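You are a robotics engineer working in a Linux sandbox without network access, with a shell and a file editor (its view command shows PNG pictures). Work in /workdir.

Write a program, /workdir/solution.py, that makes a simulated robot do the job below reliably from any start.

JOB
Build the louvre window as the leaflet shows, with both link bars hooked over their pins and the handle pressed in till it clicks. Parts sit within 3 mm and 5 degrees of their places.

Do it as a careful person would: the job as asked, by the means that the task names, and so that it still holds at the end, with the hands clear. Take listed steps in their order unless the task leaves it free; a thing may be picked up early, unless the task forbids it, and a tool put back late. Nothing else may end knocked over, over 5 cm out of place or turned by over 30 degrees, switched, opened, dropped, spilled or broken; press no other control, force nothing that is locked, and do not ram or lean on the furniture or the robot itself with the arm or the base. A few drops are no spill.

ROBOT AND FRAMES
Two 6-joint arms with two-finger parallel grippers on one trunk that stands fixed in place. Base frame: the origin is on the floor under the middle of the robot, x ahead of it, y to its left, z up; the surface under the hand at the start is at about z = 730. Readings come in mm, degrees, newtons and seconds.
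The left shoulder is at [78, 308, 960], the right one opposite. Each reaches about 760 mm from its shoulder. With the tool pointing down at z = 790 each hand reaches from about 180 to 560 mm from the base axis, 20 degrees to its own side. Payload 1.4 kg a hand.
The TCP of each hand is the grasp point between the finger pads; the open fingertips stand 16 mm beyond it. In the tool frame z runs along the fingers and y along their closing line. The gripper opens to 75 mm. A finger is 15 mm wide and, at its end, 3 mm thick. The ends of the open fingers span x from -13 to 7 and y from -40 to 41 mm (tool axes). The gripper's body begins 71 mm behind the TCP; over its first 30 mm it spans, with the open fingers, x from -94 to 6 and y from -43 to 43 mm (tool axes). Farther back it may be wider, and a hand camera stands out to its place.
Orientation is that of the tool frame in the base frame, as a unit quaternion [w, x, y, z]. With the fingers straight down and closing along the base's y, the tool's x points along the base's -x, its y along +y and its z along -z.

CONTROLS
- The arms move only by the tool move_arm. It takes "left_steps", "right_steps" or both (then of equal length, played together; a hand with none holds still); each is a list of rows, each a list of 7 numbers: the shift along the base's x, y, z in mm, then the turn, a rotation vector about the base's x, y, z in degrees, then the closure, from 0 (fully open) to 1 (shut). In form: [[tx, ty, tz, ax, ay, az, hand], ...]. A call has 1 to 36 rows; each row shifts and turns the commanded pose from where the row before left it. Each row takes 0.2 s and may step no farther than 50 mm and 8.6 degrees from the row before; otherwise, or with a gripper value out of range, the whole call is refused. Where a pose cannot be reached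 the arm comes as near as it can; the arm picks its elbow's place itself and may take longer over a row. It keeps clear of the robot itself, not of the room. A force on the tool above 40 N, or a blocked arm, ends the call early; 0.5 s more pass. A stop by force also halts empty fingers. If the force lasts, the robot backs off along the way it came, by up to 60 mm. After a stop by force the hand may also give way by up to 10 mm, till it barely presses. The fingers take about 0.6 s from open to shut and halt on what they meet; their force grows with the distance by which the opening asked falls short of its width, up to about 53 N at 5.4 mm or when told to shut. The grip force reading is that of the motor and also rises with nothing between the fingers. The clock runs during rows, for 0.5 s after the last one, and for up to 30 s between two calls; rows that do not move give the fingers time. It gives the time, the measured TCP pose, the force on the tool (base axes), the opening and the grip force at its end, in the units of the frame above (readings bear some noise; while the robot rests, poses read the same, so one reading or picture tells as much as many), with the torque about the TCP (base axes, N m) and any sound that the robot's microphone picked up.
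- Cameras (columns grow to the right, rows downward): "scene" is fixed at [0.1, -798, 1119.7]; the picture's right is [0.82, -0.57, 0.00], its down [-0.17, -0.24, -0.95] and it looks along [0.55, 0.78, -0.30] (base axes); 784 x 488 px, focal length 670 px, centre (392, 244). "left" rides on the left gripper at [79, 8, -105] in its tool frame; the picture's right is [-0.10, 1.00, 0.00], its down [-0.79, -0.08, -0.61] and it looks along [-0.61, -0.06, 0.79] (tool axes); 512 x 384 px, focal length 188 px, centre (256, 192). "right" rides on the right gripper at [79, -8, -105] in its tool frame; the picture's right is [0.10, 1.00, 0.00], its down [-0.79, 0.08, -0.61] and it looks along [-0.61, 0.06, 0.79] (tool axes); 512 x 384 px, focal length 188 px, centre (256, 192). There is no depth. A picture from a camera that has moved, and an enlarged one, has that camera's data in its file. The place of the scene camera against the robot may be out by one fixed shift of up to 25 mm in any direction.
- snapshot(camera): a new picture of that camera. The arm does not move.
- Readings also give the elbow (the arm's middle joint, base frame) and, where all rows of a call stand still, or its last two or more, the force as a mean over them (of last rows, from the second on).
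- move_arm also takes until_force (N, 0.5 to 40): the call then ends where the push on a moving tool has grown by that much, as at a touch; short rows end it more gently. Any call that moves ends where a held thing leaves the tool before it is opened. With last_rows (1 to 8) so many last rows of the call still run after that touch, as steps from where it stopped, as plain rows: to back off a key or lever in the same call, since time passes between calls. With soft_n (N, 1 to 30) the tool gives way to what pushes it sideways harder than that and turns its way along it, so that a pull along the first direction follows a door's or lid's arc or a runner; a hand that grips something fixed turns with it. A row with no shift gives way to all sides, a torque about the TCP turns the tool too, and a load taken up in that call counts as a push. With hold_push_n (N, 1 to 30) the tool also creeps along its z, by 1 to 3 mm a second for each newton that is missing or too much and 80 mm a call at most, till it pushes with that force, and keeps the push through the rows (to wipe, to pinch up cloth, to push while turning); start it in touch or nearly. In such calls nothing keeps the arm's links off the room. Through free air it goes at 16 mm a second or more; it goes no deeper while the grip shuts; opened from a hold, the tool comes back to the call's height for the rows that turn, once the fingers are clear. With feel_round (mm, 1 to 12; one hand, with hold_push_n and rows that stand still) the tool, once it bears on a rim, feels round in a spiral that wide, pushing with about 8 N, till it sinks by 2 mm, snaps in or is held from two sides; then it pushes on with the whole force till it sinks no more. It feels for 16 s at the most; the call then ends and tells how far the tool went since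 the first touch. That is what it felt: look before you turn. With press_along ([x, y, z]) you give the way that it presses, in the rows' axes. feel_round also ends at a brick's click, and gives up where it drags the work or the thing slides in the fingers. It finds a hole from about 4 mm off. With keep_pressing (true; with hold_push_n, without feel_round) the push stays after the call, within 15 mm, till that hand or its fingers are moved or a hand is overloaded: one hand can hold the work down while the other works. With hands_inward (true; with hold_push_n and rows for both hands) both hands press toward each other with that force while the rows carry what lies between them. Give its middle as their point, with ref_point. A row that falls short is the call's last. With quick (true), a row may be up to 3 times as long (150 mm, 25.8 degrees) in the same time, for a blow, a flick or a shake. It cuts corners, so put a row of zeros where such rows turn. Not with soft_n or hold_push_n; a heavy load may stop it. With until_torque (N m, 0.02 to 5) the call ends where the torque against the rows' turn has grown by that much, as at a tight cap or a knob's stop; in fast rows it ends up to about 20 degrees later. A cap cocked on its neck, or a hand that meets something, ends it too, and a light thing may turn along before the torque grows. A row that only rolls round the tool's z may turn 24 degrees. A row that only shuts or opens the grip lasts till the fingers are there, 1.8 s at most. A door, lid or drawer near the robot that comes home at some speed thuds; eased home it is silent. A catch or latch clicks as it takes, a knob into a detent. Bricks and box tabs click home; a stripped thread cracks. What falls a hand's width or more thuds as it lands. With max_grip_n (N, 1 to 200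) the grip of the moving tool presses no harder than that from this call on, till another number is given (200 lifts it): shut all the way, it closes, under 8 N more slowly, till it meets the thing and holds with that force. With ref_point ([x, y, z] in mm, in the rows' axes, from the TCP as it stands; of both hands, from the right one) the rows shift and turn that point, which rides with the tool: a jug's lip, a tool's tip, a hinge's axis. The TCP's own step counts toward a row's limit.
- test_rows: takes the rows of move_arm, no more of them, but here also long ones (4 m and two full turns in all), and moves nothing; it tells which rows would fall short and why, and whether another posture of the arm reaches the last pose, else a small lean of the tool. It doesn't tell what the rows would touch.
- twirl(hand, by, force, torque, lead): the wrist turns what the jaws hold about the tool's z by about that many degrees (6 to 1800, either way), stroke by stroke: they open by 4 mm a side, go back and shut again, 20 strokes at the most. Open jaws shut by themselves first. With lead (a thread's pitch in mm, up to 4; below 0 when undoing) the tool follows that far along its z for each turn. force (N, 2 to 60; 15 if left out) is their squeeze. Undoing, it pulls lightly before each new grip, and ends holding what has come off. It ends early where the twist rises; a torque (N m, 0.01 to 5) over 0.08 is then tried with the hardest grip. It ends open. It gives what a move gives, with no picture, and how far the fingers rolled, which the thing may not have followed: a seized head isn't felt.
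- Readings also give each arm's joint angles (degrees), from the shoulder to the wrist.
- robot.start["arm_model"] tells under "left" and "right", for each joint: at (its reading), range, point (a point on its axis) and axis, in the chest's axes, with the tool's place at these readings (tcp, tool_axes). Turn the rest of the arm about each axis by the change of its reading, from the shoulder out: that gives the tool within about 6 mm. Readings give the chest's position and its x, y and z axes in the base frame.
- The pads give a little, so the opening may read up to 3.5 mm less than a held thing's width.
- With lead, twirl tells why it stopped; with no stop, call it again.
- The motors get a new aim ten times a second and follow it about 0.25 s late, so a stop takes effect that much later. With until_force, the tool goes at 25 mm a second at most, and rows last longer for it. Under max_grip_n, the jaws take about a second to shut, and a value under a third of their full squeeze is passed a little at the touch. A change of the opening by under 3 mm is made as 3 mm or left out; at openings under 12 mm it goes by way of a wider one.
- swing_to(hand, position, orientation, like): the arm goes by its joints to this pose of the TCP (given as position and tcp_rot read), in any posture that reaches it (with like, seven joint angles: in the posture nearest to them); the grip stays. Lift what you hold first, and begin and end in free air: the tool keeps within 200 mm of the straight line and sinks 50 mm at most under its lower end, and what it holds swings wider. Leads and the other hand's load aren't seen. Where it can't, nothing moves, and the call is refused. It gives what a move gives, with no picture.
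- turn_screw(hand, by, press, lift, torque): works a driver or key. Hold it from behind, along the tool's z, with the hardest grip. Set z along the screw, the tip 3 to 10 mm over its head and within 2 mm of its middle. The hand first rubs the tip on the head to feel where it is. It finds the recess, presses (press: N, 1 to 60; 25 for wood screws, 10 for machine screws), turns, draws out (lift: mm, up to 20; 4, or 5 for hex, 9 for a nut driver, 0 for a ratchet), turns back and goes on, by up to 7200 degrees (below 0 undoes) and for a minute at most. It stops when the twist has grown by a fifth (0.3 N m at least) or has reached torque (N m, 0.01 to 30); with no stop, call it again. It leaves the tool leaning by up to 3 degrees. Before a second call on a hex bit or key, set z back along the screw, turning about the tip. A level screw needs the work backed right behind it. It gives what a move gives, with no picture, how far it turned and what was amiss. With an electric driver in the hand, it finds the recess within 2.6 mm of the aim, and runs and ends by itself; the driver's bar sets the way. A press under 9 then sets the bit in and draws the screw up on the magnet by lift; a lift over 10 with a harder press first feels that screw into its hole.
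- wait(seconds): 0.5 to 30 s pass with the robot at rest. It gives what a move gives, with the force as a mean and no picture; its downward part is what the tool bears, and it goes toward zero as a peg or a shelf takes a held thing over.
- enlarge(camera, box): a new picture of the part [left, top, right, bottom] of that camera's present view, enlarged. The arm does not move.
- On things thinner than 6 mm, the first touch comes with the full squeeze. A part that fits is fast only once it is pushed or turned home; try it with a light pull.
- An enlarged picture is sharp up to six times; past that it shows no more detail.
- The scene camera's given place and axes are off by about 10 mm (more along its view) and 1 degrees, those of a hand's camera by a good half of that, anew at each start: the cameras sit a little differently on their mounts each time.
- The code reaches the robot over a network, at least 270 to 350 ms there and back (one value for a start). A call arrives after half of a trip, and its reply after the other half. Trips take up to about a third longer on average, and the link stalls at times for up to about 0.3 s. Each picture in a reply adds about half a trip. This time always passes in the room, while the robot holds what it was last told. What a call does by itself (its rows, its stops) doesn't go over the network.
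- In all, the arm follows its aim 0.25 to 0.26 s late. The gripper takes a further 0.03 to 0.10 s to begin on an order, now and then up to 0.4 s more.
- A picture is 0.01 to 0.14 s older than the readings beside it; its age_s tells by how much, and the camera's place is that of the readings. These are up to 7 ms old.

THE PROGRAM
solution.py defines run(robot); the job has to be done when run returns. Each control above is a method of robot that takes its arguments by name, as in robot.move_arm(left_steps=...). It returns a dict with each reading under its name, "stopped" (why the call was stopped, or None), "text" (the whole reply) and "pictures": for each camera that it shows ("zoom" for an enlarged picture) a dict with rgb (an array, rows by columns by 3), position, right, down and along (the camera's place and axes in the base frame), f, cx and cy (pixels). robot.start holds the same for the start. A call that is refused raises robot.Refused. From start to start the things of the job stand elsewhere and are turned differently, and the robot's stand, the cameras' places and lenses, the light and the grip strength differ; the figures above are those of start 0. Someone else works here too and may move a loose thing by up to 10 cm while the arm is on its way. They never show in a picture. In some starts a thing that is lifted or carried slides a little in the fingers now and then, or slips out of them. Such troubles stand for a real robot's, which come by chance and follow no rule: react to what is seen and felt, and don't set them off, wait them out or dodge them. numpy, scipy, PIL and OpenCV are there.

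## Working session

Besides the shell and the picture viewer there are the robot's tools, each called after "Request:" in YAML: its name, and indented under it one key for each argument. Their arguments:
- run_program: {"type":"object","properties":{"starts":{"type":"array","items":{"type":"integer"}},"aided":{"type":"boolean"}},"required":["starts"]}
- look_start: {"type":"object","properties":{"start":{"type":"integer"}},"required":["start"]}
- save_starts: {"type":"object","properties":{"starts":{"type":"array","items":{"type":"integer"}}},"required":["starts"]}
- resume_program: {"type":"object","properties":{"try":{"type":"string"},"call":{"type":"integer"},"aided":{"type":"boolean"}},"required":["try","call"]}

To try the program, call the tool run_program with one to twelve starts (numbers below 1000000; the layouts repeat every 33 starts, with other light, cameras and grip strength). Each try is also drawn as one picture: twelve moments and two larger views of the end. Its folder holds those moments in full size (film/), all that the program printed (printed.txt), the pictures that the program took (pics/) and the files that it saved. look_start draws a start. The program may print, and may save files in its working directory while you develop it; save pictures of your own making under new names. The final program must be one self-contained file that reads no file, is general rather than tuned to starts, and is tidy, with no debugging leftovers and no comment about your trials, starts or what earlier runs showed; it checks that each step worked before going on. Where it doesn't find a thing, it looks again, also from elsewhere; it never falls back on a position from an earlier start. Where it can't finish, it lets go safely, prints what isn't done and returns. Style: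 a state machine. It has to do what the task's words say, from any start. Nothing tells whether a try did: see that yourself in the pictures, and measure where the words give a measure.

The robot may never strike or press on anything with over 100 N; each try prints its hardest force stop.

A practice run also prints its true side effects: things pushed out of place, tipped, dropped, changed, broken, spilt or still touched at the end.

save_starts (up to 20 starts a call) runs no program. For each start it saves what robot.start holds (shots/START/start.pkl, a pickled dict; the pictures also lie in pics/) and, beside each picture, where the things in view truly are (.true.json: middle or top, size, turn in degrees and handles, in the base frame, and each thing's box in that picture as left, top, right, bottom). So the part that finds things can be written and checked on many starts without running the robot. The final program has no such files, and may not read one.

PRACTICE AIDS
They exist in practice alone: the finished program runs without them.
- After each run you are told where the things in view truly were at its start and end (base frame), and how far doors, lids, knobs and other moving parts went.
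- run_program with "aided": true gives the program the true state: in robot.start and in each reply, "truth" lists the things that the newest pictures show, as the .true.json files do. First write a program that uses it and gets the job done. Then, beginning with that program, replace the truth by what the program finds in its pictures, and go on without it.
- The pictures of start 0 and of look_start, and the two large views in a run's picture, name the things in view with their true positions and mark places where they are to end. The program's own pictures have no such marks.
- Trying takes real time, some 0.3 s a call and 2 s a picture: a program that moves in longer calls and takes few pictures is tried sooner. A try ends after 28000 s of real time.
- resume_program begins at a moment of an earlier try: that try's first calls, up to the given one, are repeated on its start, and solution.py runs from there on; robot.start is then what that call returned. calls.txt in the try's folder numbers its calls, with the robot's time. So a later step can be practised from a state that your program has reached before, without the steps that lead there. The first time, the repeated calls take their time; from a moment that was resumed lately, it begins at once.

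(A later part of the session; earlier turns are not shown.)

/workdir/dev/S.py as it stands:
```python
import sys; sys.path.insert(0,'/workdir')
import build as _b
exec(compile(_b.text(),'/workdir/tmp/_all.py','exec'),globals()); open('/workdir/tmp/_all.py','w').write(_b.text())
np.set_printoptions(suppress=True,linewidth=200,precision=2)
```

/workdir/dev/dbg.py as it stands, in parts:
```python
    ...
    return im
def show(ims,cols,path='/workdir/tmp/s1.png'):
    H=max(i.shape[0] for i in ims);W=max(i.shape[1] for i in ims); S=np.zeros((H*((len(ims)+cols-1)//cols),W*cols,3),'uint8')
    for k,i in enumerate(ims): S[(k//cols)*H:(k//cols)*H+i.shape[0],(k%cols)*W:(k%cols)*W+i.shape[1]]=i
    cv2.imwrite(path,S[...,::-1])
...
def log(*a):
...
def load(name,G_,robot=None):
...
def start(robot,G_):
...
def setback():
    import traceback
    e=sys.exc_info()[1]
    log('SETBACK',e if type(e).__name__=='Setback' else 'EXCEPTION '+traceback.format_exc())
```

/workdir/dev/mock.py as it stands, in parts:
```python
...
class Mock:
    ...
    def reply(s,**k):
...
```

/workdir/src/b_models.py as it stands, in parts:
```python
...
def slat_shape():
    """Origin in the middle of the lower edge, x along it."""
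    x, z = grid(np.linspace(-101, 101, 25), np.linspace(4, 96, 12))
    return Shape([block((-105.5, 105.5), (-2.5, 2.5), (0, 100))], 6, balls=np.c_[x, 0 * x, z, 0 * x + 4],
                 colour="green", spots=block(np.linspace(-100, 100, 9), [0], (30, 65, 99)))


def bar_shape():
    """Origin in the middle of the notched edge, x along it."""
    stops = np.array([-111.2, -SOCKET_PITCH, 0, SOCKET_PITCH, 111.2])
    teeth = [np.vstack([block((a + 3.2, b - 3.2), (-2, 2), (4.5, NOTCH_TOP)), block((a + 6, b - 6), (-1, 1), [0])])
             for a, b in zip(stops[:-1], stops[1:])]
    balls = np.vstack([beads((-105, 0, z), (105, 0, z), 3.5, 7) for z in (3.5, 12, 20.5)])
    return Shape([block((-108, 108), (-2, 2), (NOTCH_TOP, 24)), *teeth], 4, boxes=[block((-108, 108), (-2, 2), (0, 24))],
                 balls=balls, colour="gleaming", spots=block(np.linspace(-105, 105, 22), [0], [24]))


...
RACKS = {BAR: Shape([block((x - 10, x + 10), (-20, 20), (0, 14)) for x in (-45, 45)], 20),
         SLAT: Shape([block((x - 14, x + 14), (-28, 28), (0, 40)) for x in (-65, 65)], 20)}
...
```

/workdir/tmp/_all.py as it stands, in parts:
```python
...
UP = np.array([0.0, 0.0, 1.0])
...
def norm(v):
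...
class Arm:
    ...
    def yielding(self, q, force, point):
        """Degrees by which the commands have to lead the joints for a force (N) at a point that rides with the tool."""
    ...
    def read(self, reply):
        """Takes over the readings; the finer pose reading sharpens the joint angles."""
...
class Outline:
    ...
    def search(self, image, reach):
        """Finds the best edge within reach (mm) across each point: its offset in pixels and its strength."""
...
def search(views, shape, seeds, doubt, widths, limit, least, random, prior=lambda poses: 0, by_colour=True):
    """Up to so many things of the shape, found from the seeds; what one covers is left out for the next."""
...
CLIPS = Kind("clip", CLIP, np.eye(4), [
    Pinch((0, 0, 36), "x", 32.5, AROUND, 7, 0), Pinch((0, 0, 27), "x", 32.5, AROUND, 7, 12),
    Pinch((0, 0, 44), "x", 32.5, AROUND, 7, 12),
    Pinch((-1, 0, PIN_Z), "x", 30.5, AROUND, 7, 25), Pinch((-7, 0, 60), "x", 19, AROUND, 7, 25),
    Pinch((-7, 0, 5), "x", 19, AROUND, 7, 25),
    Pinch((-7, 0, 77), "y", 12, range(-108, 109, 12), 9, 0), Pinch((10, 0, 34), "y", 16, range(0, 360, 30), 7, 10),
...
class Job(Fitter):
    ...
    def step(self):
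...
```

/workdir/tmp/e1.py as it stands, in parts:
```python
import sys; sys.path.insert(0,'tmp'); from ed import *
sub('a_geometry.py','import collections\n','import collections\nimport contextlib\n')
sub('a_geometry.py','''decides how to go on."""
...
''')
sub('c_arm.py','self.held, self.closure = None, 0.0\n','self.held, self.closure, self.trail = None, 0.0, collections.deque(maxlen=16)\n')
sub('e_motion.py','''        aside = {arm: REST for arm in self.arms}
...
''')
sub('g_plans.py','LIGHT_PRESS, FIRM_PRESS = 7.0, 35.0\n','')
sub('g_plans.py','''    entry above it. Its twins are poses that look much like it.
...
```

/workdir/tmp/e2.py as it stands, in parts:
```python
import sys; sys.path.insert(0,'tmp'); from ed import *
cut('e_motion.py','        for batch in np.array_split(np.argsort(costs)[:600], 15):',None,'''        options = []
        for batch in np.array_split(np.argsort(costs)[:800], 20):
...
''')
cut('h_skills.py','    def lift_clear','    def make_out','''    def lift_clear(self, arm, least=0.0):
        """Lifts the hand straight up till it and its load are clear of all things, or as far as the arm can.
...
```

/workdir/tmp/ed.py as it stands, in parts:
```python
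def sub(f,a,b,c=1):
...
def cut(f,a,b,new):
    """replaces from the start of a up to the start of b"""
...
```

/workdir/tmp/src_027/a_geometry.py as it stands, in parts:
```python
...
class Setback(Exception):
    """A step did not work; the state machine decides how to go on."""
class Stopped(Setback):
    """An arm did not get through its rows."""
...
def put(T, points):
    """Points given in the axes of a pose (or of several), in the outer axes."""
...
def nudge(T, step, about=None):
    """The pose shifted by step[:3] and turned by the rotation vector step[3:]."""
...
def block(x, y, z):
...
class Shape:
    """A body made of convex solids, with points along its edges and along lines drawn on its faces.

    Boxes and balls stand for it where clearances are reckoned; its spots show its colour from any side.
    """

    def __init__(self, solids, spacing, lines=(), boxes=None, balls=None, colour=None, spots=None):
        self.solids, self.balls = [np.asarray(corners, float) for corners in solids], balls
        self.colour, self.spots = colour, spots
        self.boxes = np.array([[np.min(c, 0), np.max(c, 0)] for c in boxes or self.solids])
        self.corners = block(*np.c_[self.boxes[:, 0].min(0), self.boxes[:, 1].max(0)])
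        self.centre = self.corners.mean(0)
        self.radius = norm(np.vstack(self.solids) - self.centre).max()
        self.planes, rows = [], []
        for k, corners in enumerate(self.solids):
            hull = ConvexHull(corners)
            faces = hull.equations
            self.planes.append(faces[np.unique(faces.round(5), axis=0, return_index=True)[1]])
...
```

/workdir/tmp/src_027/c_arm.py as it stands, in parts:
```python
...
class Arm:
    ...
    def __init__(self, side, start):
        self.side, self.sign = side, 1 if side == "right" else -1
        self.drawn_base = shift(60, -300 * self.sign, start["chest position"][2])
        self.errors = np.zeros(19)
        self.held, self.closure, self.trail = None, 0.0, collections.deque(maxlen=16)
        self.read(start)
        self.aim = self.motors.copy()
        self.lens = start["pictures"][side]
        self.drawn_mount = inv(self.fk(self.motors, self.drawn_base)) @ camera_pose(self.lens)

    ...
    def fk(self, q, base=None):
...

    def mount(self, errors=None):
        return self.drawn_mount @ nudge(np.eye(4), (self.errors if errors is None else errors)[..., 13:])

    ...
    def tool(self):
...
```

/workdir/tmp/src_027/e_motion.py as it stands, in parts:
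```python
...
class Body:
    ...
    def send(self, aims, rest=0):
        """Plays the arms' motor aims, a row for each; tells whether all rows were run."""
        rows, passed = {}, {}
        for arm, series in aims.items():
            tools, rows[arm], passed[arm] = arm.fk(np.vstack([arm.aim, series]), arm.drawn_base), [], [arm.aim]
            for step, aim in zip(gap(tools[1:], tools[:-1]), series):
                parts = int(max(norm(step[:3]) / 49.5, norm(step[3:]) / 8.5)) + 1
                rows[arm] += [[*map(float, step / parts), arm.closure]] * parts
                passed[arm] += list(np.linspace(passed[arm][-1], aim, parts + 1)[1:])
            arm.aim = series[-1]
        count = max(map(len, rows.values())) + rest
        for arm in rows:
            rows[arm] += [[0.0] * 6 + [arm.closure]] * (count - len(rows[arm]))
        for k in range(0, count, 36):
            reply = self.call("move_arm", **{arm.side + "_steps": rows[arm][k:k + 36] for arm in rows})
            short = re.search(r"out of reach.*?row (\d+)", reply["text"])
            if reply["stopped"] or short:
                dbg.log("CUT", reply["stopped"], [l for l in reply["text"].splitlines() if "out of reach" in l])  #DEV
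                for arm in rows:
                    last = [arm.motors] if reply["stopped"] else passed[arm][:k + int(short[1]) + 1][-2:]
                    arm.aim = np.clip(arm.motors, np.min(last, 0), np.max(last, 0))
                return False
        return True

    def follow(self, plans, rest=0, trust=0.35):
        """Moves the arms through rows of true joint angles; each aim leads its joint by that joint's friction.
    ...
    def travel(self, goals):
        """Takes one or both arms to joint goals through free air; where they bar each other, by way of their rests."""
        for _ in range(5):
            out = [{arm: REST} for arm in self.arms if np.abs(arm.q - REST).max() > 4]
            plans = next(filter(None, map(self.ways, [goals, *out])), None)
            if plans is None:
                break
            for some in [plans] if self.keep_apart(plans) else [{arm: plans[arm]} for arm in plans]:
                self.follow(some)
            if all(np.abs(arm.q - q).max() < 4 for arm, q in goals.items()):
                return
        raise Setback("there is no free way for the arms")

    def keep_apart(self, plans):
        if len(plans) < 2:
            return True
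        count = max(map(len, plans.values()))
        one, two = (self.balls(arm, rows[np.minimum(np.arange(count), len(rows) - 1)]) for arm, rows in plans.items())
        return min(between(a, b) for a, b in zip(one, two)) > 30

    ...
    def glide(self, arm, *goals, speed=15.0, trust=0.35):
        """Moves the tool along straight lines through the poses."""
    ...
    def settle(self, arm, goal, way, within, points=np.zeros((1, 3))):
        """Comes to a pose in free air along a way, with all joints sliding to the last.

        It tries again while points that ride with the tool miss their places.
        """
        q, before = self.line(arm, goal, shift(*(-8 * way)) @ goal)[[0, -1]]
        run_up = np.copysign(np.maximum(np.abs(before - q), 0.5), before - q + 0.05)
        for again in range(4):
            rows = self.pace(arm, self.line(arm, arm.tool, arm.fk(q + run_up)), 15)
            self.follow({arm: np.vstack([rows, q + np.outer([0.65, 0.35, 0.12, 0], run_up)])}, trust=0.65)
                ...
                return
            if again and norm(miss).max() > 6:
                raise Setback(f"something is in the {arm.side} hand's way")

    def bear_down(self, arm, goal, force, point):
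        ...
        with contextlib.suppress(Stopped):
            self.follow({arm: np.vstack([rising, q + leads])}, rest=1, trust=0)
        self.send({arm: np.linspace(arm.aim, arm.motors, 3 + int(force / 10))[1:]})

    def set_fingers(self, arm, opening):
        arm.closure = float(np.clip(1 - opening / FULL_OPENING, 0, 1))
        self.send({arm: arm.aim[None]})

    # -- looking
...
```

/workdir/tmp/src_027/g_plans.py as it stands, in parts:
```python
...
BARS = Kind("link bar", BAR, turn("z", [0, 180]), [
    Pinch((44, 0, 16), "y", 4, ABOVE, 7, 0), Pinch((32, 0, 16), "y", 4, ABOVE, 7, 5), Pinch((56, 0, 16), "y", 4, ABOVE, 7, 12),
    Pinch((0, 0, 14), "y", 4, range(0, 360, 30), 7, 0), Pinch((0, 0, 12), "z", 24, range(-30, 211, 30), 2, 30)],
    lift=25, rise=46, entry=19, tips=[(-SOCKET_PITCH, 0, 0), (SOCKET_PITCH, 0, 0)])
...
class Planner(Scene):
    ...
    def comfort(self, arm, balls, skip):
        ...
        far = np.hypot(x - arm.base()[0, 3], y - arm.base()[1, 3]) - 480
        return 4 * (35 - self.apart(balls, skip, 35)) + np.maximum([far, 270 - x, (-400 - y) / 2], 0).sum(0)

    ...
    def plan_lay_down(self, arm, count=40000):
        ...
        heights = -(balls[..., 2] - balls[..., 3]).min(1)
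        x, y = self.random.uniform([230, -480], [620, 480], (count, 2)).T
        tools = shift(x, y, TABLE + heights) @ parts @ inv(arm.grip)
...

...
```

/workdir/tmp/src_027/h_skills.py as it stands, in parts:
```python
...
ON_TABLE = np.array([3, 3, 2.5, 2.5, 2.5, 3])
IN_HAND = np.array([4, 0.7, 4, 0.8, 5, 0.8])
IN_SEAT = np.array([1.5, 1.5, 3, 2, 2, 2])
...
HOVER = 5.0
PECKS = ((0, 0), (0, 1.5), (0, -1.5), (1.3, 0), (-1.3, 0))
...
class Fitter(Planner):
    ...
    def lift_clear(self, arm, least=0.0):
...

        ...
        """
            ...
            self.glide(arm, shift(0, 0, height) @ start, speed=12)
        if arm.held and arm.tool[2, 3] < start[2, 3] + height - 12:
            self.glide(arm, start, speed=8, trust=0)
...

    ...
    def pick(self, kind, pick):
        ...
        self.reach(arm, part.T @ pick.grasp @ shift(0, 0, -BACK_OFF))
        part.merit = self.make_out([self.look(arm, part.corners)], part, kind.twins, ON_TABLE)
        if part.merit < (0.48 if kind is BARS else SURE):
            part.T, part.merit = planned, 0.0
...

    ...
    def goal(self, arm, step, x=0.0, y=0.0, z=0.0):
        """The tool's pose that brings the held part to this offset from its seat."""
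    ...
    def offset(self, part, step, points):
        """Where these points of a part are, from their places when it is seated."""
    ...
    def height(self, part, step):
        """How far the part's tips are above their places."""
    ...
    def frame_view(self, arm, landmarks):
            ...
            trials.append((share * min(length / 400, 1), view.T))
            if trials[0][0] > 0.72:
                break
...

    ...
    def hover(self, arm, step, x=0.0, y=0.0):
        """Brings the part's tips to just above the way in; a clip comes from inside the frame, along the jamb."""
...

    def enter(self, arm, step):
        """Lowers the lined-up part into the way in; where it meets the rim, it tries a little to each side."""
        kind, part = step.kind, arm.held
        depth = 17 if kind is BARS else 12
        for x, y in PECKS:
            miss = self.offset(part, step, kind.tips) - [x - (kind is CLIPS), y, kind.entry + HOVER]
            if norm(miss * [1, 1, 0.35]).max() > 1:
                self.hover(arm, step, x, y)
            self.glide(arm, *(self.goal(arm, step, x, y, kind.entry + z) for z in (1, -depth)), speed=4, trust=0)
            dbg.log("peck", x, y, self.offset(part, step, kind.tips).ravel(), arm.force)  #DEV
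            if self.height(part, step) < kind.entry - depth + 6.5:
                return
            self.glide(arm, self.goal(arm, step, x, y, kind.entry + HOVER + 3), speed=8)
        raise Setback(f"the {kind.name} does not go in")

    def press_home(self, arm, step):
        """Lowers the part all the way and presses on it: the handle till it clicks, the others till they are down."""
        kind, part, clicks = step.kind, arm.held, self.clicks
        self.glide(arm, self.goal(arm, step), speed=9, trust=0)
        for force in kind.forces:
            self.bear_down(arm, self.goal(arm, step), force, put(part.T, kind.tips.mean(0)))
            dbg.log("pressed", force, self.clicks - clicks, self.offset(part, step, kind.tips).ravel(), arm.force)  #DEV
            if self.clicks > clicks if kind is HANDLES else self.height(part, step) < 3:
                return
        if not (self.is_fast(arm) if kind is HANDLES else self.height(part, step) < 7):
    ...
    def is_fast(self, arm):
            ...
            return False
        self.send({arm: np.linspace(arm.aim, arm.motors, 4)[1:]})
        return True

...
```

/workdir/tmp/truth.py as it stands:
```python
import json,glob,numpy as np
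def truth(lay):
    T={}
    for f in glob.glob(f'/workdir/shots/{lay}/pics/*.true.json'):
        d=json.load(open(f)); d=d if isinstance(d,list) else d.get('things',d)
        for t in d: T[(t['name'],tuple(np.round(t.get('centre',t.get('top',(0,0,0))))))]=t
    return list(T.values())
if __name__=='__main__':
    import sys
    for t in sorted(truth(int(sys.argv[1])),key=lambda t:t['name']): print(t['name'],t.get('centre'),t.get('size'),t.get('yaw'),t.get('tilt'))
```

```bash
cd /workdir; cat > tmp/wt.py <<'E'
import sys,glob,re; sys.path.insert(0,'dev')
from S import *
import S as SS
dbg.G=vars(SS)
for run in ['026_start48','026_start56','027_start86','027_start59']:
    L=open(f'runs/{run}/out.txt').read().splitlines()
    for i,l in enumerate(L):
        m=re.search(r'STATE (routing) call (\d+)',l)
        if not m or 'closed' not in L[i-2]: continue
        J=dbg.load(f'runs/{run}/st/{int(m[2]):03d}_routing.pkl',vars(SS))[0]; a=J.holder
        dq=np.array(re.search(r'dq \[(.*?)\]',L[i-1])[1].split(),float)
        y=a.yielding(a.q,UP,a.held.centre); w=-(y@dq)/(y@y)
        if J.step.kind is not CLIPS: print(run,J.step.kind.name,'dq',dq,'per N',y,'w %.1f'%w,'F',a.force)
E
python tmp/wt.py; grep -h "   move" runs/027*/out.txt | python -c "
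import sys,re,numpy as np
F=[];D=[]
for l in sys.stdin:
    m=re.search(r'move \w+ (\d+) .*dq \[(.*?)\] F \[(.*?)\]',l)
    if int(m[1])>9: F.append(np.linalg.norm(np.array(m[3].split(),float))); D.append(np.abs(np.array(m[2].split(),float)).max())
print(len(F),np.percentile(F,[50,75,90,97,99,100]),np.percentile(D,[50,75,90,97,99,100]))"
```

```text
026_start48 slat dq [0.1 0.6 0.3 0.2 0.1 0. ] per N [ 0.   -0.24 -0.17 -0.03  0.01 -0.  ] w 2.3 F [ 0.3 -0.4 -3.9]
026_start48 slat dq [-0.1  0.6  0.4  0.2  0.  -0.1] per N [ 0.   -0.24 -0.17 -0.05 -0.    0.  ] w 2.5 F [ 0.4 -0.1 -4.3]
026_start48 slat dq [-0.2  0.6  0.3 -0.5 -0.  -0.1] per N [ 0.   -0.25 -0.15  0.2   0.05 -0.  ] w 2.3 F [ 2.   0.9 -3.2]
026_start48 link bar dq [ 0.1  0.3 -0.3  0.1 -0.   0. ] per N [-0.   -0.24 -0.17 -0.47  0.02 -0.  ] w 0.2 F [ 0.4 -0.8 -2.8]
026_start48 link bar dq [-0.6 -0.2  0.2 -0.9 -0.8 -0.7] per N [-0.   -0.36 -0.22 -0.41 -0.87  0.32] w -0.7 F [-3.4  0.9  0.1]
026_start48 link bar dq [-0.4 -0.2 -0.1 -0.6 -0.4 -0.7] per N [-0.   -0.16 -0.06  0.57 -0.76  0.05] w 0.0 F [ 1.3 -0.8  0.2]
026_start48 link bar dq [ 0.2  0.1 -0.1  0.2 -0.6  0.2] per N [-0.   -0.37 -0.29 -1.36 -0.04 -0.18] w 0.1 F [-1.4  2.3  0.6]
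026_start48 link bar dq [ 0.2 -0.  -0.1 -0.1  0.2  0.1] per N [-0.   -0.24 -0.13  0.11 -0.14  0.05] w 0.2 F [ 0.2 -0.6 -1.7]
026_start48 handle dq [ 0.1 -0.2  0.7 -0.6 -0.   0. ] per N [-0.   -0.32 -0.19 -0.2  -0.03  0.01] w -0.3 F [-0.1 -0.2 -1.6]
026_start56 slat dq [ 0.   0.7  0.9  0.6 -0.5  0.3] per N [-0.   -0.27 -0.22 -0.53  0.05 -0.  ] w 1.8 F [ 2.  -0.4 -4.2]
026_start56 slat dq [-0.   0.7  0.1  0.1 -0.  -0. ] per N [ 0.   -0.27 -0.18 -0.04  0.01 -0.  ] w 2.0 F [ 0.9 -0.2 -4.2]
026_start56 slat dq [-0.   0.9  0.1  0.1  0.1 -0.1] per N [ 0.   -0.27 -0.17 -0.03  0.02 -0.  ] w 2.5 F [ 0.1  0.1 -4.2]
026_start56 link bar dq [-0.   0.3  0.1  0.4  0.  -0. ] per N [ 0.   -0.25 -0.2  -0.77 -0.    0.  ] w 0.6 F [-0.3  0.7 -2.5]
026_start56 link bar dq [ 0.   0.1 -0.2  0.5  0.  -0. ] per N [ 0.   -0.26 -0.17 -0.26 -0.07 -0.  ] w 0.7 F [ 0.1  1.4 -1.5]
026_start56 handle dq [-0.   0.3 -0.6  0.4 -0.   0. ] per N [ 0.   -0.33 -0.19 -0.13  0.01 -0.  ] w 0.2 F [-1.7 -0.3 -1.6]
027_start86 slat dq [-0.1  0.3  0.9  0.6  0.3 -0.1] per N [ 0.   -0.26 -0.2  -0.25 -0.01 -0.  ] w 2.4 F [-0.6 -1.  -3.7]
027_start86 slat dq [-0.1  0.8  0.1  0.6  0.4  0. ] per N [ 0.   -0.28 -0.18 -0.03  0.02  0.  ] w 2.3 F [-0.1  0.5 -4.1]
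027_start86 slat dq [-0.1  0.6  0.8 -0.5 -0.1 -0.3] per N [ 0.   -0.27 -0.15  0.23  0.06 -0.  ] w 2.6 F [ 0.3 -0.3 -4.2]
027_start86 link bar dq [-0.1  1.  -2.7  2.4 -0.8 -1. ] per N [-0.   -0.44 -0.26 -0.62  0.42  0.01] w 1.9 F [-1.5  1.7 -3.1]
027_start86 link bar dq [ 0.1 -0.1  0.2  0.1  0.2 -0.1] per N [-0.   -0.27 -0.15 -0.02  0.11  0.01] w -0.1 F [ 0.9 -0.4 -1.3]
027_start86 handle dq [-0.  -0.7  1.1 -0.5 -0.   0. ] per N [-0.   -0.36 -0.21 -0.26 -0.03  0.02] w -0.6 F [-0.6 -0.3 -2.6]
314 [2.54164082 3.57979934 5.24659883 6.92003309 7.87950654 9.24012987] [0.5   0.8   1.1   2.    2.735 4.4  ]
```

```bash
cd /workdir; s(){ sed -n "$2p" runs/$1/out.txt | sed 's/\[ */[/g; s/  */ /g; s/array(//g' | cut -c1-${W:-150}; }; s 027_start59 436,470 | grep -v "frame\|match"; echo; s 027_start59 472,500 | grep "gauge\|change\|peck\|routing"; echo ----; s 027_start100 344,358; echo ---;  s 027_start100 443,458
```

```text
[1370] change [-0.1 0.5 0. ] now [-1.5 0.5 30. ]
[1370] STATE inserting call 274 step 5
[1378] move left 6 to [376.1 -66.7 831.8] err [-0. -0. 7.6] dq [0.3 -0.9 -0. 0.5 0.8 -0.2] F [-1.3 0.7 4.7] w 30.0 
[1378] peck 0 0 [-0.1 1. 21.7] [-1.3 0.7 4.7]
[1381] move left 3 to [376.1 -66.7 851.8] err [0.4 0.1 2. ] dq [0.1 -0.3 0.4 -0.5 0.5 -0.2] F [-0.7 1. 0.6] w 30.0 
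[1385] move left 6 to [377.6 -65.7 848.8] err [-1. -0.2 -0.7] dq [0.1 0.1 0.1 -0. 0.1 -0.1] F [-0.7 2. -0.2] w 30.0 
[1388] move left 6 to [377.6 -65.7 848.8] err [0. -1. 1.3] dq [-0. -0. -0.4 0.4 -0.3 -0.1] F [-1.2 3.4 -0.7] w 30.0 
[1391] move left 6 to [377.6 -65.7 848.8] err [-0. 0.1 -0. ] dq [-0. 0.1 -0.2 0.3 0. 0.2] F [-1.1 3. 0.7] w 30.0 
[1395] move left 6 to [377.6 -66.8 831.8] err [-0.1 -0. 7.6] dq [0.2 -0.6 -0.9 1.8 0.5 -0.3] F [-1.1 0.4 5.6] w 30.0 
[1395] peck 0 1.5 [-0.6 1.6 21.5] [-1.1 0.4 5.6]
[1398] move left 3 to [377.6 -66.7 851.8] err [0.4 0.2 -0.5] dq [0. 0.2 -0.2 0.2 0.3 0.1] F [0.4 0. 0.4] w 30.0 
[1401] move left 6 to [374.6 -65.6 848.8] err [0.9 -0.8 1.4] dq [-0.1 -0.1 0. -0.3 -0.1 -0.1] F [-1.2 2.3 0.2] w 30.0 
[1405] move left 6 to [374.6 -65.6 848.8] err [-0.2 1.6 -1.7] dq [-0. 0.1 0.1 0.1 0.1 -0.1] F [-0.8 2.1 0.2] w 30.0 
[1408] move left 6 to [374.6 -65.6 848.8] err [0.6 -1.3 1.5] dq [0.1 -0. -0.2 -0. 0.1 0.2] F [-0.1 1.6 1. ] w 30.0 
[1411] move left 6 to [374.6 -65.6 848.8] err [-0.7 0. -0.7] dq [-0. 0.1 -0.3 0.5 -0.3 0.1] F [-1. 2.5 -0.8] w 30.0 
[1415] move left 6 to [374.6 -66.7 831.8] err [0.8 -0.3 7.8] dq [0.1 -0.8 -0.3 0.7 0.5 0. ] F [-1.2 0.9 4.3] w 30.0 
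[1415] peck 0 -1.5 [0.4 0.1 21.9] [-1.2 0.9 4.3]
[1417] move left 3 to [374.6 -66.6 851.8] err [1.6 0.3 2.2] dq [-0.1 -0.3 0.3 -0.6 0.4 0.1] F [0.8 -0.2 -0.4] w 30.0 
[1421] move left 6 to [376.1 -67. 848.8] err [-0.7 0. -0.8] dq [0.1 0.1 0. 0. -0. -0.1] F [-1.7 3.2 0. ] w 30.0 
[1425] move left 6 to [376.1 -67. 848.8] err [0.4 0.3 -0.4] dq [-0. 0.2 -0.2 0.2 0.1 -0. ] F [-2. 3.9 0. ] w 30.0 
[1429] move left 6 to [376.1 -68. 831.8] err [-0.1 0.6 7.9] dq [0. -0.8 -0.6 1.6 0.3 0.2] F [-1.2 2. 3.8] w 30.0 
[1429] peck 1.3 0 [0.6 0.1 21.9] [-1.2 2. 3.8]
[1432] move left 3 to [376. -68. 851.8] err [-0.4 0.1 0.8] dq [0. 0. -0.3 0.6 -0. 0.1] F [-1.1 0.6 -0.4] w 30.0 
[1436] move left 6 to [376.1 -64.4 848.8] err [-1. 0.3 -1.1] dq [0. 0.1 -0.1 0.3 -0.1 0.3] F [0.4 1.6 -0.4] w 30.0 
[1440] move left 6 to [376.1 -64.4 848.8] err [-0.9 -0.4 0. ] dq [0.1 -0.1 0. 0.1 -0.1 0.2] F [-0.8 4.4 -0.2] w 30.0 
[1444] move left 6 to [376.1 -64.4 848.8] err [1.3 -2.2 1.9] dq [-0. 0. -0.4 -0.1 -0.1 -0. ] F [0.6 -0.9 -0.2] w 30.0 
[1448] move left 6 to [376.1 -64.4 848.8] err [0.6 0.9 1.4] dq [-0.1 -0.2 0.1 0. 0.1 -0. ] F [-0.8 1.7 0.5] w 30.0 
[1453] move left 6 to [376.1 -65.4 831.8] err [0.6 -0.6 7.5] dq [0.1 -0.9 -0.1 0.5 0.2 -0.1] F [-0.9 0.5 5.1] w 30.0 
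[1453] peck -1.3 0 [-0.3 1.2 21.6] [-0.9 0.5 5.1]
[1455] move left 3 to [376.1 -65.4 851.8] err [-1.4 0.5 0.4] dq [0.2 -0.3 0.5 -0.3 0.2 -0.1] F [0.2 -0.6 0.7] w 30.0 
[1455] SETBACK the clip does not go in
[1455] STATE recovering call 297 step 5
[1458] move left 3 to [374.7 -64.9 872.2] err [-0.3 0.4 -0.5] dq [0. -0.1 0.3 -0.2 0. -0. ] F [2. -2.5 0. ] w 30.0 

[1458] routing left 53.03518899496134
[1503] FIT 112 gauge 0.79 523 [-0.5 0.2 0.7 0.1 -0.5 2.6] | in frame [106. -90.7 111.6] true [107.2 -90.3 112. ] tilt 1 yaw 3.0
[1557] FIT 118 gauge 0.75 480 [-1.1 -0.2 -0.3 0.1 -0.2 0.2] | in frame [103.8 -86.5 81.3] true [104. -85.4 81. ] tilt 0 yaw 1.0
[1557] change [-1.3 1.6 0.1] now [-3. 1.6 31.3]
----
[1059] FIT 65 frame right 0.62 1486 [2. -2.2 1. 0.5 -0. 0.1] 
[1060] match [502]
[1061] FIT 66 frame right 0.43 1060 [2. 9.1 4.1 -2.9 0.1 0.1] 
[1067] FIT 67 part [82.] 0.82 628 [-0. 0.4 -0.1 0. -0.1 -0.2] | in frame [104. 87.9 81.8] true [104.4 86.9 82. ] tilt 0 yaw -1.0
[1067] FIT 68 gauge 0.85 651 [-0. 0.3 -0. -0.1 -0.1 -0.2] | in frame [104.1 87.9 81.9] true [104.4 86.9 82. ] tilt 0 yaw -1.0
[1067] change [-1.7 0.7 -0.3] now [-2.5 -0.1 32. ]
[1067] STATE inserting call 216 step 3
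[1074] move left 6 to [551.4 -49.3 851.9] err [0.6 1.1 -3.4] dq [-0.1 0.7 -0.7 0.5 0.2 0. ] F [2.1 -0.6 -1. ] w 11.2 
[1079] move left 6 to [551.4 -49.3 851.9] err [-0. -0.2 -2.7] dq [-0. 0.4 -0.2 -0. -0.1 0. ] F [0.5 -0.5 -1.4] w 11.2 
[1083] move left 6 to [551.4 -49.3 851.9] err [3.6 -2.7 8.3] dq [0. -0.3 -0.8 -0.3 -0.2 0.2] F [2.6 -0.5 2.2] w 11.2 
[1083] SETBACK something is in the left hand's way
[1083] STATE recovering call 219 step 3
[1087] move left 3 to [555. -52. 880.2] err [-0.1 0.4 3.1] dq [0. -0.2 -0.3 0.5 0.2 -0.1] F [7.5 -3. -0.1] w 11.2 
[1087] STATE routing call 220 step 3
[1087] routing left 90.77496316654003
---
[1276] FIT 91 strays
[1276] STATE choosing call 273 step 4
[1278] picks [('right', [512., -459., 739.]), 185, 0)]
[1278] STATE picking call 273 step 4
[1286] move right 15 to [509.1 -467.8 796.2] err [-1. 0.3 -0.2] dq [0.1 0. -0.1 0.3 0.3 -0.2] F [-6.9 2.7 0. ] w 55.8 
[1288] FIT 92 part [81.] 0.81 386 [-1. 0.8 1.5 0.3 0.1 -0.1] | err [2.6 1.8 2.6]
[1290] move right 7 to [508.8 -467.2 769.6] err [-0.8 1.3 -0. ] dq [0.1 -0.2 0.3 -0. -0.1 -0.1] F [-1.3 -0.2 1.2] w 55.8 
[1292] move right 4 to [509.2 -467.1 749.6] err [0.9 0.5 1. ] dq [0.1 -0. -0.2 0.1 -0.1 -0.2] F [-0.6 0.6 0.5] w 55.8 
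[1294] HEARD 278 stopped in row 1 (right hand): the force on the tool passed its limit at 40 N (the readings are from after the stop); the commanded p
[1294] CUT stopped in row 1 (right hand): the force on the tool passed its limit at 40 N (the readings are from after the stop); the commanded pose is
[1294] closed right short 1.0 width 32.0 32.5 [-0.3 1.8 0.9 0.2 0.2 0.4]
[1298] move right 4 to [508.9 -465.3 780.5] err [0.2 -0.5 -1.5] dq [-0.1 0.7 -0.9 0.7 -0. 0.1] F [-2.8 1.7 -2.1] w 32.0 
[1298] STATE routing call 279 step 4
[1298] routing right inf
[1298] STATE passing call 279 step 4
[1309] move right 17 to [274.7 13.6 863.3] err [-1.3 -2.2 -3.2] dq [-0.1 -0. 0.5 -0.1 0.7 -0.3] F [2.5 0.9 -1.3] w 32.0 
```

```bash
cd /workdir; s(){ sed -n "$2p" runs/$1/out.txt | sed 's/\[ */[/g; s/  */ /g; s/array(//g' | cut -c1-${W:-150}; }; s 027_start59 405,436 | grep "gauge\|part"; s 027_start59 500,512 | grep "peck\|press\|seated"; echo; for r in 59 82 86 100; do grep -h "FIT.* gauge\|peck" runs/027_start$r/out.txt | grep -B1 "peck 0 0" | grep -v "^--" | sed 's/.*| in frame//; s/\[ */[/g; s/  */ /g' | paste - - | sed 's/.*tilt/tilt/; s/\[[0-9]*\] peck 0 0//' | cut -c1-90 | head -7; echo; done; s 027_start100 330,343 | grep move
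```

```text
[1267] FIT 96 part [75.] 0.75 285 [0.8 -2.2 0.1 0.3 -0.9 -1. ] | err [0.1 -1.1 1.6]
[1327] FIT 100 part [65.] 0.65 376 [-1.3 -0. 0.6 0.1 0.7 -0.8] | in frame [103.3 -88.1 107.2] true [104.1 -87.4 107. ] tilt 1 yaw 0.0
[1329] FIT 101 gauge 0.77 442 [-0.9 -0.6 0.2 0.3 1. -1.9] | in frame [103.9 -87.7 106.8] true [104.1 -87.4 107. ] tilt 1 yaw 0.0
[1368] FIT 105 part [72.] 0.72 408 [-0.2 -0.1 0.1 0.1 -0.1 -0.5] | in frame [104.9 -87.5 80.3] true [106.1 -88.3 80. ] tilt 1 yaw 2.0
[1577] peck 0 0 [0.6 -0.3 13.9] [0.2 0.4 0.8]
[1585] pressed 7 0 [0.2 0.4 0.4] [-0.8 2.2 0.5]

tilt 0 yaw -180.0	 [-0.3 0.2 14.4] [-2.3 1.2 0.8]
tilt 0 yaw -180.0	 [0.3 0. 15.5] [-0.2 -0.3 0. ]
tilt 0 yaw -179.0	 [0.4 0.1 14.3] [0.5 -1.3 0.9]
tilt 0 yaw 0.0	 [-0.2 -1.3 14.3] [-1.4 1. 1.4]
tilt 0 yaw 1.0	 [0.4 -0.5 14.3] [0.5 -0.3 0.6]
tilt 1 yaw 2.0	 [-0.1 1. 21.7] [-1.3 0.7 4.7]
tilt 0 yaw 1.0	 [0.6 -0.3 13.9] [0.2 0.4 0.8]

tilt 1 yaw -180.0	 [0.9 0.4 24.1] [1.1 -2. 7.4]
tilt 0 yaw -180.0	 [-0. 0.1 14.1] [-0.3 -1. 0.7]
tilt 1 yaw -180.0	 [-0.5 0.6 14.3] [1.8 -1.1 1. ]
tilt 1 yaw -179.0	 [0.5 -0.1 13.9] [0.5 -0.3 1.8]
tilt 1 yaw 0.0	 [0.6 -0.1 13.7] [0.6 -0.3 1.5]
tilt 0 yaw -1.0	 [-2. 1.9 25.3] [2.3 0.8 9.2]

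tilt 0 yaw 179.0	 [0.7 -0.4 15.3] [-0.5 -0.6 1.2]
tilt 0 yaw 179.0	 [-0.6 0.5 14. ] [0.1 0.5 1.3]
tilt 0 yaw 179.0	 [0.5 0.8 14.9] [0. -0.1 1.2]
tilt 0 yaw 0.0	 [0. -0.4 10.3] [2.2 0. 0.4]
tilt 0 yaw 0.0	 [0.3 -0. 14. ] [0.4 -0.9 1.2]
tilt 1 yaw 0.0	 [-0.2 -0.8 13.2] [1.6 -2.9 0.2]
tilt 0 yaw -1.0	 [-0.1 -0.7 73.9 -0.1 -1.3 73.9] [4. -0.4 -2.1]

tilt 1 yaw 179.0	 [0.6 0.8 11.7] [-2.8 1.2 0.3]
tilt 0 yaw 179.0	 [0.7 0.5 13.6] [-0.2 -0.8 0. ]
tilt 1 yaw 179.0	 [0.3 0.3 14.3] [0.1 0.4 2.2]
tilt 0 yaw 0.0	 [-0.1 1. 17.5] [0.2 0.2 1.1]
tilt 0 yaw 0.0	 [0.6 -0.4 12.9] [1. 1.2 0.7]

[1003] move right 11 to [434. -54. 943.5] err [0.5 -1.7 1. ] dq [-0.3 -0.1 -0.3 0.5 -0.2 -0.3] F [5. 0.8 -0.7] w 55.8 
[1015] move left 20 to [552. -42.7 874.6] err [-1. 0.7 -2.7] dq [0.1 -0.1 0.7 -0.3 0.3 0.3] F [1.3 -1.1 0. ] w 11.2 
[1039] move left 6 to [551.8 -47.4 851.5] err [-0.2 1.6 -4.5] dq [-0.1 0.5 -0.2 0.3 0.1 -0.2] F [1.3 -0.6 0. ] w 11.2 
[1043] move left 6 to [551.8 -47.4 851.5] err [-1. 1.1 -4.6] dq [-0.1 -0.1 1.1 -0.9 0. 0.2] F [-6.2 3.1 0.1] w 11.2 
[1047] move left 6 to [551.8 -47.4 851.5] err [0.3 0.1 2.9] dq [-0. -0.3 -0.1 0.1 0. 0.3] F [1.5 0.9 1.1] w 11.2 
[1051] move left 6 to [551.8 -47.4 851.5] err [-0.7 -0.2 1.3] dq [0. -0.3 0.3 -0. -0.1 -0.1] F [2.3 -0.4 1.3] w 11.2 
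```

```bash
cd /workdir; python - <<'E'
import sys; sys.path.insert(0,'tmp')
from truth import truth
import numpy as np
R=[]
for lay in range(33):
    T=truth(lay); s=[t['centre'] for t in T if t['name']=='glass slat']; b=[t['centre'] for t in T if t['name']=='link bar']; h=[t['centre'] for t in T if 'handle' in t['name']]; c=np.array([t['centre'] for t in T if 'clip' in t['name']])
    R.append((lay,s[0][0] if s else 0,sorted(x[1] for x in s),sorted(x[1] for x in b),h[0][:2] if h else 0,c[:,0].min(),c[:,0].max(),c[:,1].min(),c[:,1].max()))
print(sorted({r[1] for r in R})); print(sorted({tuple(r[2]) for r in R})[::4]); print(sorted({tuple(r[3]) for r in R})[::4]); print(min(r[5] for r in R),max(r[6] for r in R),min(r[7] for r in R),max(r[8] for r in R))
print(sorted((r[5]-r[1]) for r in R if r[1])[:8])
E
python - <<'E'
import sys; sys.path.insert(0,'/workdir/tmp')
from ed import *
# --- loads
sub('a_geometry.py','''    Boxes and balls stand for it where clearances are reckoned; its spots show its colour from any side.
    """

    def __init__(self, solids, spacing, lines=(), boxes=None, balls=None, colour=None, spots=None):
        self.solids, self.balls = [np.asarray(corners, float) for corners in solids], balls
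        self.colour, self.spots = colour, spots
''','''    Boxes and balls stand for it where clearances are reckoned; its spots show its colour from any side; load is
    what it weighs (N).
    """

    def __init__(self, solids, spacing, lines=(), boxes=None, balls=None, colour=None, spots=None, load=0.0):
        self.solids, self.balls = [np.asarray(corners, float) for corners in solids], balls
        self.colour, self.spots, self.load = colour, spots, load
''')
sub('b_models.py','''(30, 65, 99)))''','''(30, 65, 99)), load=2.5)''')
sub('b_models.py','''spots=block(np.linspace(-105, 105, 22), [0], [24]))''','''spots=block(np.linspace(-105, 105, 22), [0], [24]), load=0.5)''')
sub('c_arm.py','''        self.aim = self.motors.copy()
''','''        self.aim, self.lead = self.motors.copy(), np.zeros(6)
''')
sub('c_arm.py','''    def mount(self, errors=None):''','''    def bearing(self, q):
        """Degrees by which the commands have to lead the joints to bear the held part."""
        if not self.held:
            return np.zeros_like(q)
        return self.yielding(q, self.held.shape.load * UP, put(self.fk(q) @ self.grip, self.held.shape.centre))

    def mount(self, errors=None):''')
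sub('e_motion.py','''        """Plays the arms' motor aims, a row for each; tells whether all rows were run."""
        rows, passed = {}, {}
        for arm, series in aims.items():
            tools, rows[arm], passed[arm] = arm.fk(np.vstack([arm.aim, series]), arm.drawn_base), [], [arm.aim]
''','''        """Plays the arms' motor aims, a row for each, led by what the held part weighs; tells whether all rows were run."""
        rows, passed = {}, {}
        for arm, series in aims.items():
            leads, rows[arm], passed[arm] = arm.bearing(series), [], [arm.aim]
            tools = arm.fk(np.vstack([arm.aim + arm.lead, series + leads]), arm.drawn_base)
''')
sub('e_motion.py','''            arm.aim = series[-1]
''','''            arm.aim, arm.lead = series[-1], leads[-1]
''')
sub('e_motion.py','''                    arm.aim = np.clip(arm.motors, np.min(last, 0), np.max(last, 0))
''','''                    arm.aim = np.clip(arm.motors, np.min(last, 0), np.max(last, 0))
                    arm.lead = arm.bearing(arm.aim) * (not reply["stopped"])
''')
sub('e_motion.py','''        self.send({arm: arm.aim[None]})
''','''        self.send({each: each.aim[None] for each in self.arms if each is arm or each.held})
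''')
# --- resync after travel
sub('e_motion.py','''                self.follow(some)
            if all''','''                self.follow(some)
                for arm, rows in some.items():
                    self.take_stock(arm, rows[-1])
            if all''')
sub('e_motion.py','''    def keep_apart(self, plans):''','''    def take_stock(self, arm, q):
        """An arm that ends far from its goal in free air has met something, or else its aim was not where it was thought."""
        miss = arm.q - q
        excess = miss - np.clip(miss, -1.5, 1.5)
        if excess.any() and norm(arm.force) > 13:
            self.ease_off(arm)
            raise Stopped(f"the {arm.side} arm has met something")
        arm.aim = arm.aim + excess

    def ease_off(self, arm, rows=3):
        self.send({arm: np.linspace(arm.aim, arm.motors, rows + 1)[1:]})

    def keep_apart(self, plans):''')
sub('e_motion.py','''        self.send({arm: np.linspace(arm.aim, arm.motors, 3 + int(force / 10))[1:]})
''','''        self.ease_off(arm, 2 + int(force / 10))
''')
sub('h_skills.py','''        self.send({arm: np.linspace(arm.aim, arm.motors, 4)[1:]})
''','''        self.ease_off(arm)
''')
sub('e_motion.py','''        for again in range(4):
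            rows''','''        far = False
        for _ in range(4):
            rows''')
sub('e_motion.py','''            if again and norm(miss).max() > 6:
                raise Setback(f"something is in the {arm.side} hand's way")
''','''            if far and norm(miss).max() > 6:
                raise Setback(f"something is in the {arm.side} hand's way")
            far = norm(miss).max() > 6
''')
sub('h_skills.py','''        if arm.held and arm.tool[2, 3] < start[2, 3] + height - 12:''','''        if arm.held and arm.tool[2, 3] - start[2, 3] < min(height - 12, height / 2):''')
sub('h_skills.py','''            if trials[0][0] > 0.72:''','''            if trials[0][0] > 0.68:''')
# --- last look at long parts
sub('h_skills.py','''IN_HAND = np''','''IN_RACK = np.array([3, 3.5, 2, 0.6, 0.6, 0.9])
IN_HAND = np''')
sub('h_skills.py','''part, kind.twins, ON_TABLE)''','''part, kind.twins,
                                   IN_RACK if kind.shape in RACKS else ON_TABLE)''')
# --- twist
cut('h_skills.py','    def enter(','    def press_home','''    def enter(self, arm, step):
        """Lowers the lined-up part into the way in; where it meets the rim, it tries a little to each side.

        A clip that stops at the end of its tongue's taper is turned to and fro.
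        """
        kind, part = step.kind, arm.held
        depth = 17 if kind is BARS else 12
        for x, y in PECKS:
            miss = self.offset(part, step, kind.tips) - [x - (kind is CLIPS), y, kind.entry + HOVER]
            if norm(miss * [1, 1, 0.35]).max() > 1:
                self.hover(arm, step, x, y)
            self.glide(arm, *(self.goal(arm, step, x, y, kind.entry + z) for z in (1, -depth)), speed=4, trust=0)
            dbg.log("peck", x, y, self.offset(part, step, kind.tips).ravel(), arm.force)  #DEV
            for twist in (3, -3) if kind is CLIPS else ():
                if kind.entry - depth + 6.5 < self.height(part, step) < kind.entry - 2:
                    self.glide(arm, nudge(self.goal(arm, step, x, y, kind.entry - depth - 4), [0, 0, 0, 0, 0, twist],
                                          put(part.T, kind.tips[0])), speed=3, trust=0)
                    dbg.log("twist", twist, self.offset(part, step, kind.tips).ravel(), arm.force)  #DEV
            if self.height(part, step) < kind.entry - depth + 6.5:
                return
            self.glide(arm, self.goal(arm, step, x, y, kind.entry + HOVER + 3), speed=8)
        raise Setback(f"the {kind.name} does not go in")

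''')
sub('g_plans.py','far, 270 - x,','far, 300 - x,')
sub('g_plans.py','uniform([230, -480]','uniform([300, -480]')
E
sed -i "s/type(e).__name__=='Setback'/isinstance(e,G['Setback'])/" dev/dbg.py
```

```text
[362.0, 412.0, 462.0, 512.0]
[(140.0, 195.0, 250.0), (340.0, 395.0, 450.0)]
[(-437.0, -398.0), (-337.0, -297.0)]
197.0 764.0 -537.0 -53.0
[np.float64(-210.0), np.float64(-205.0), np.float64(-204.0), np.float64(-200.0), np.float64(-195.0), np.float64(-192.0), np.float64(-190.0), np.float64(-188.0)]
```

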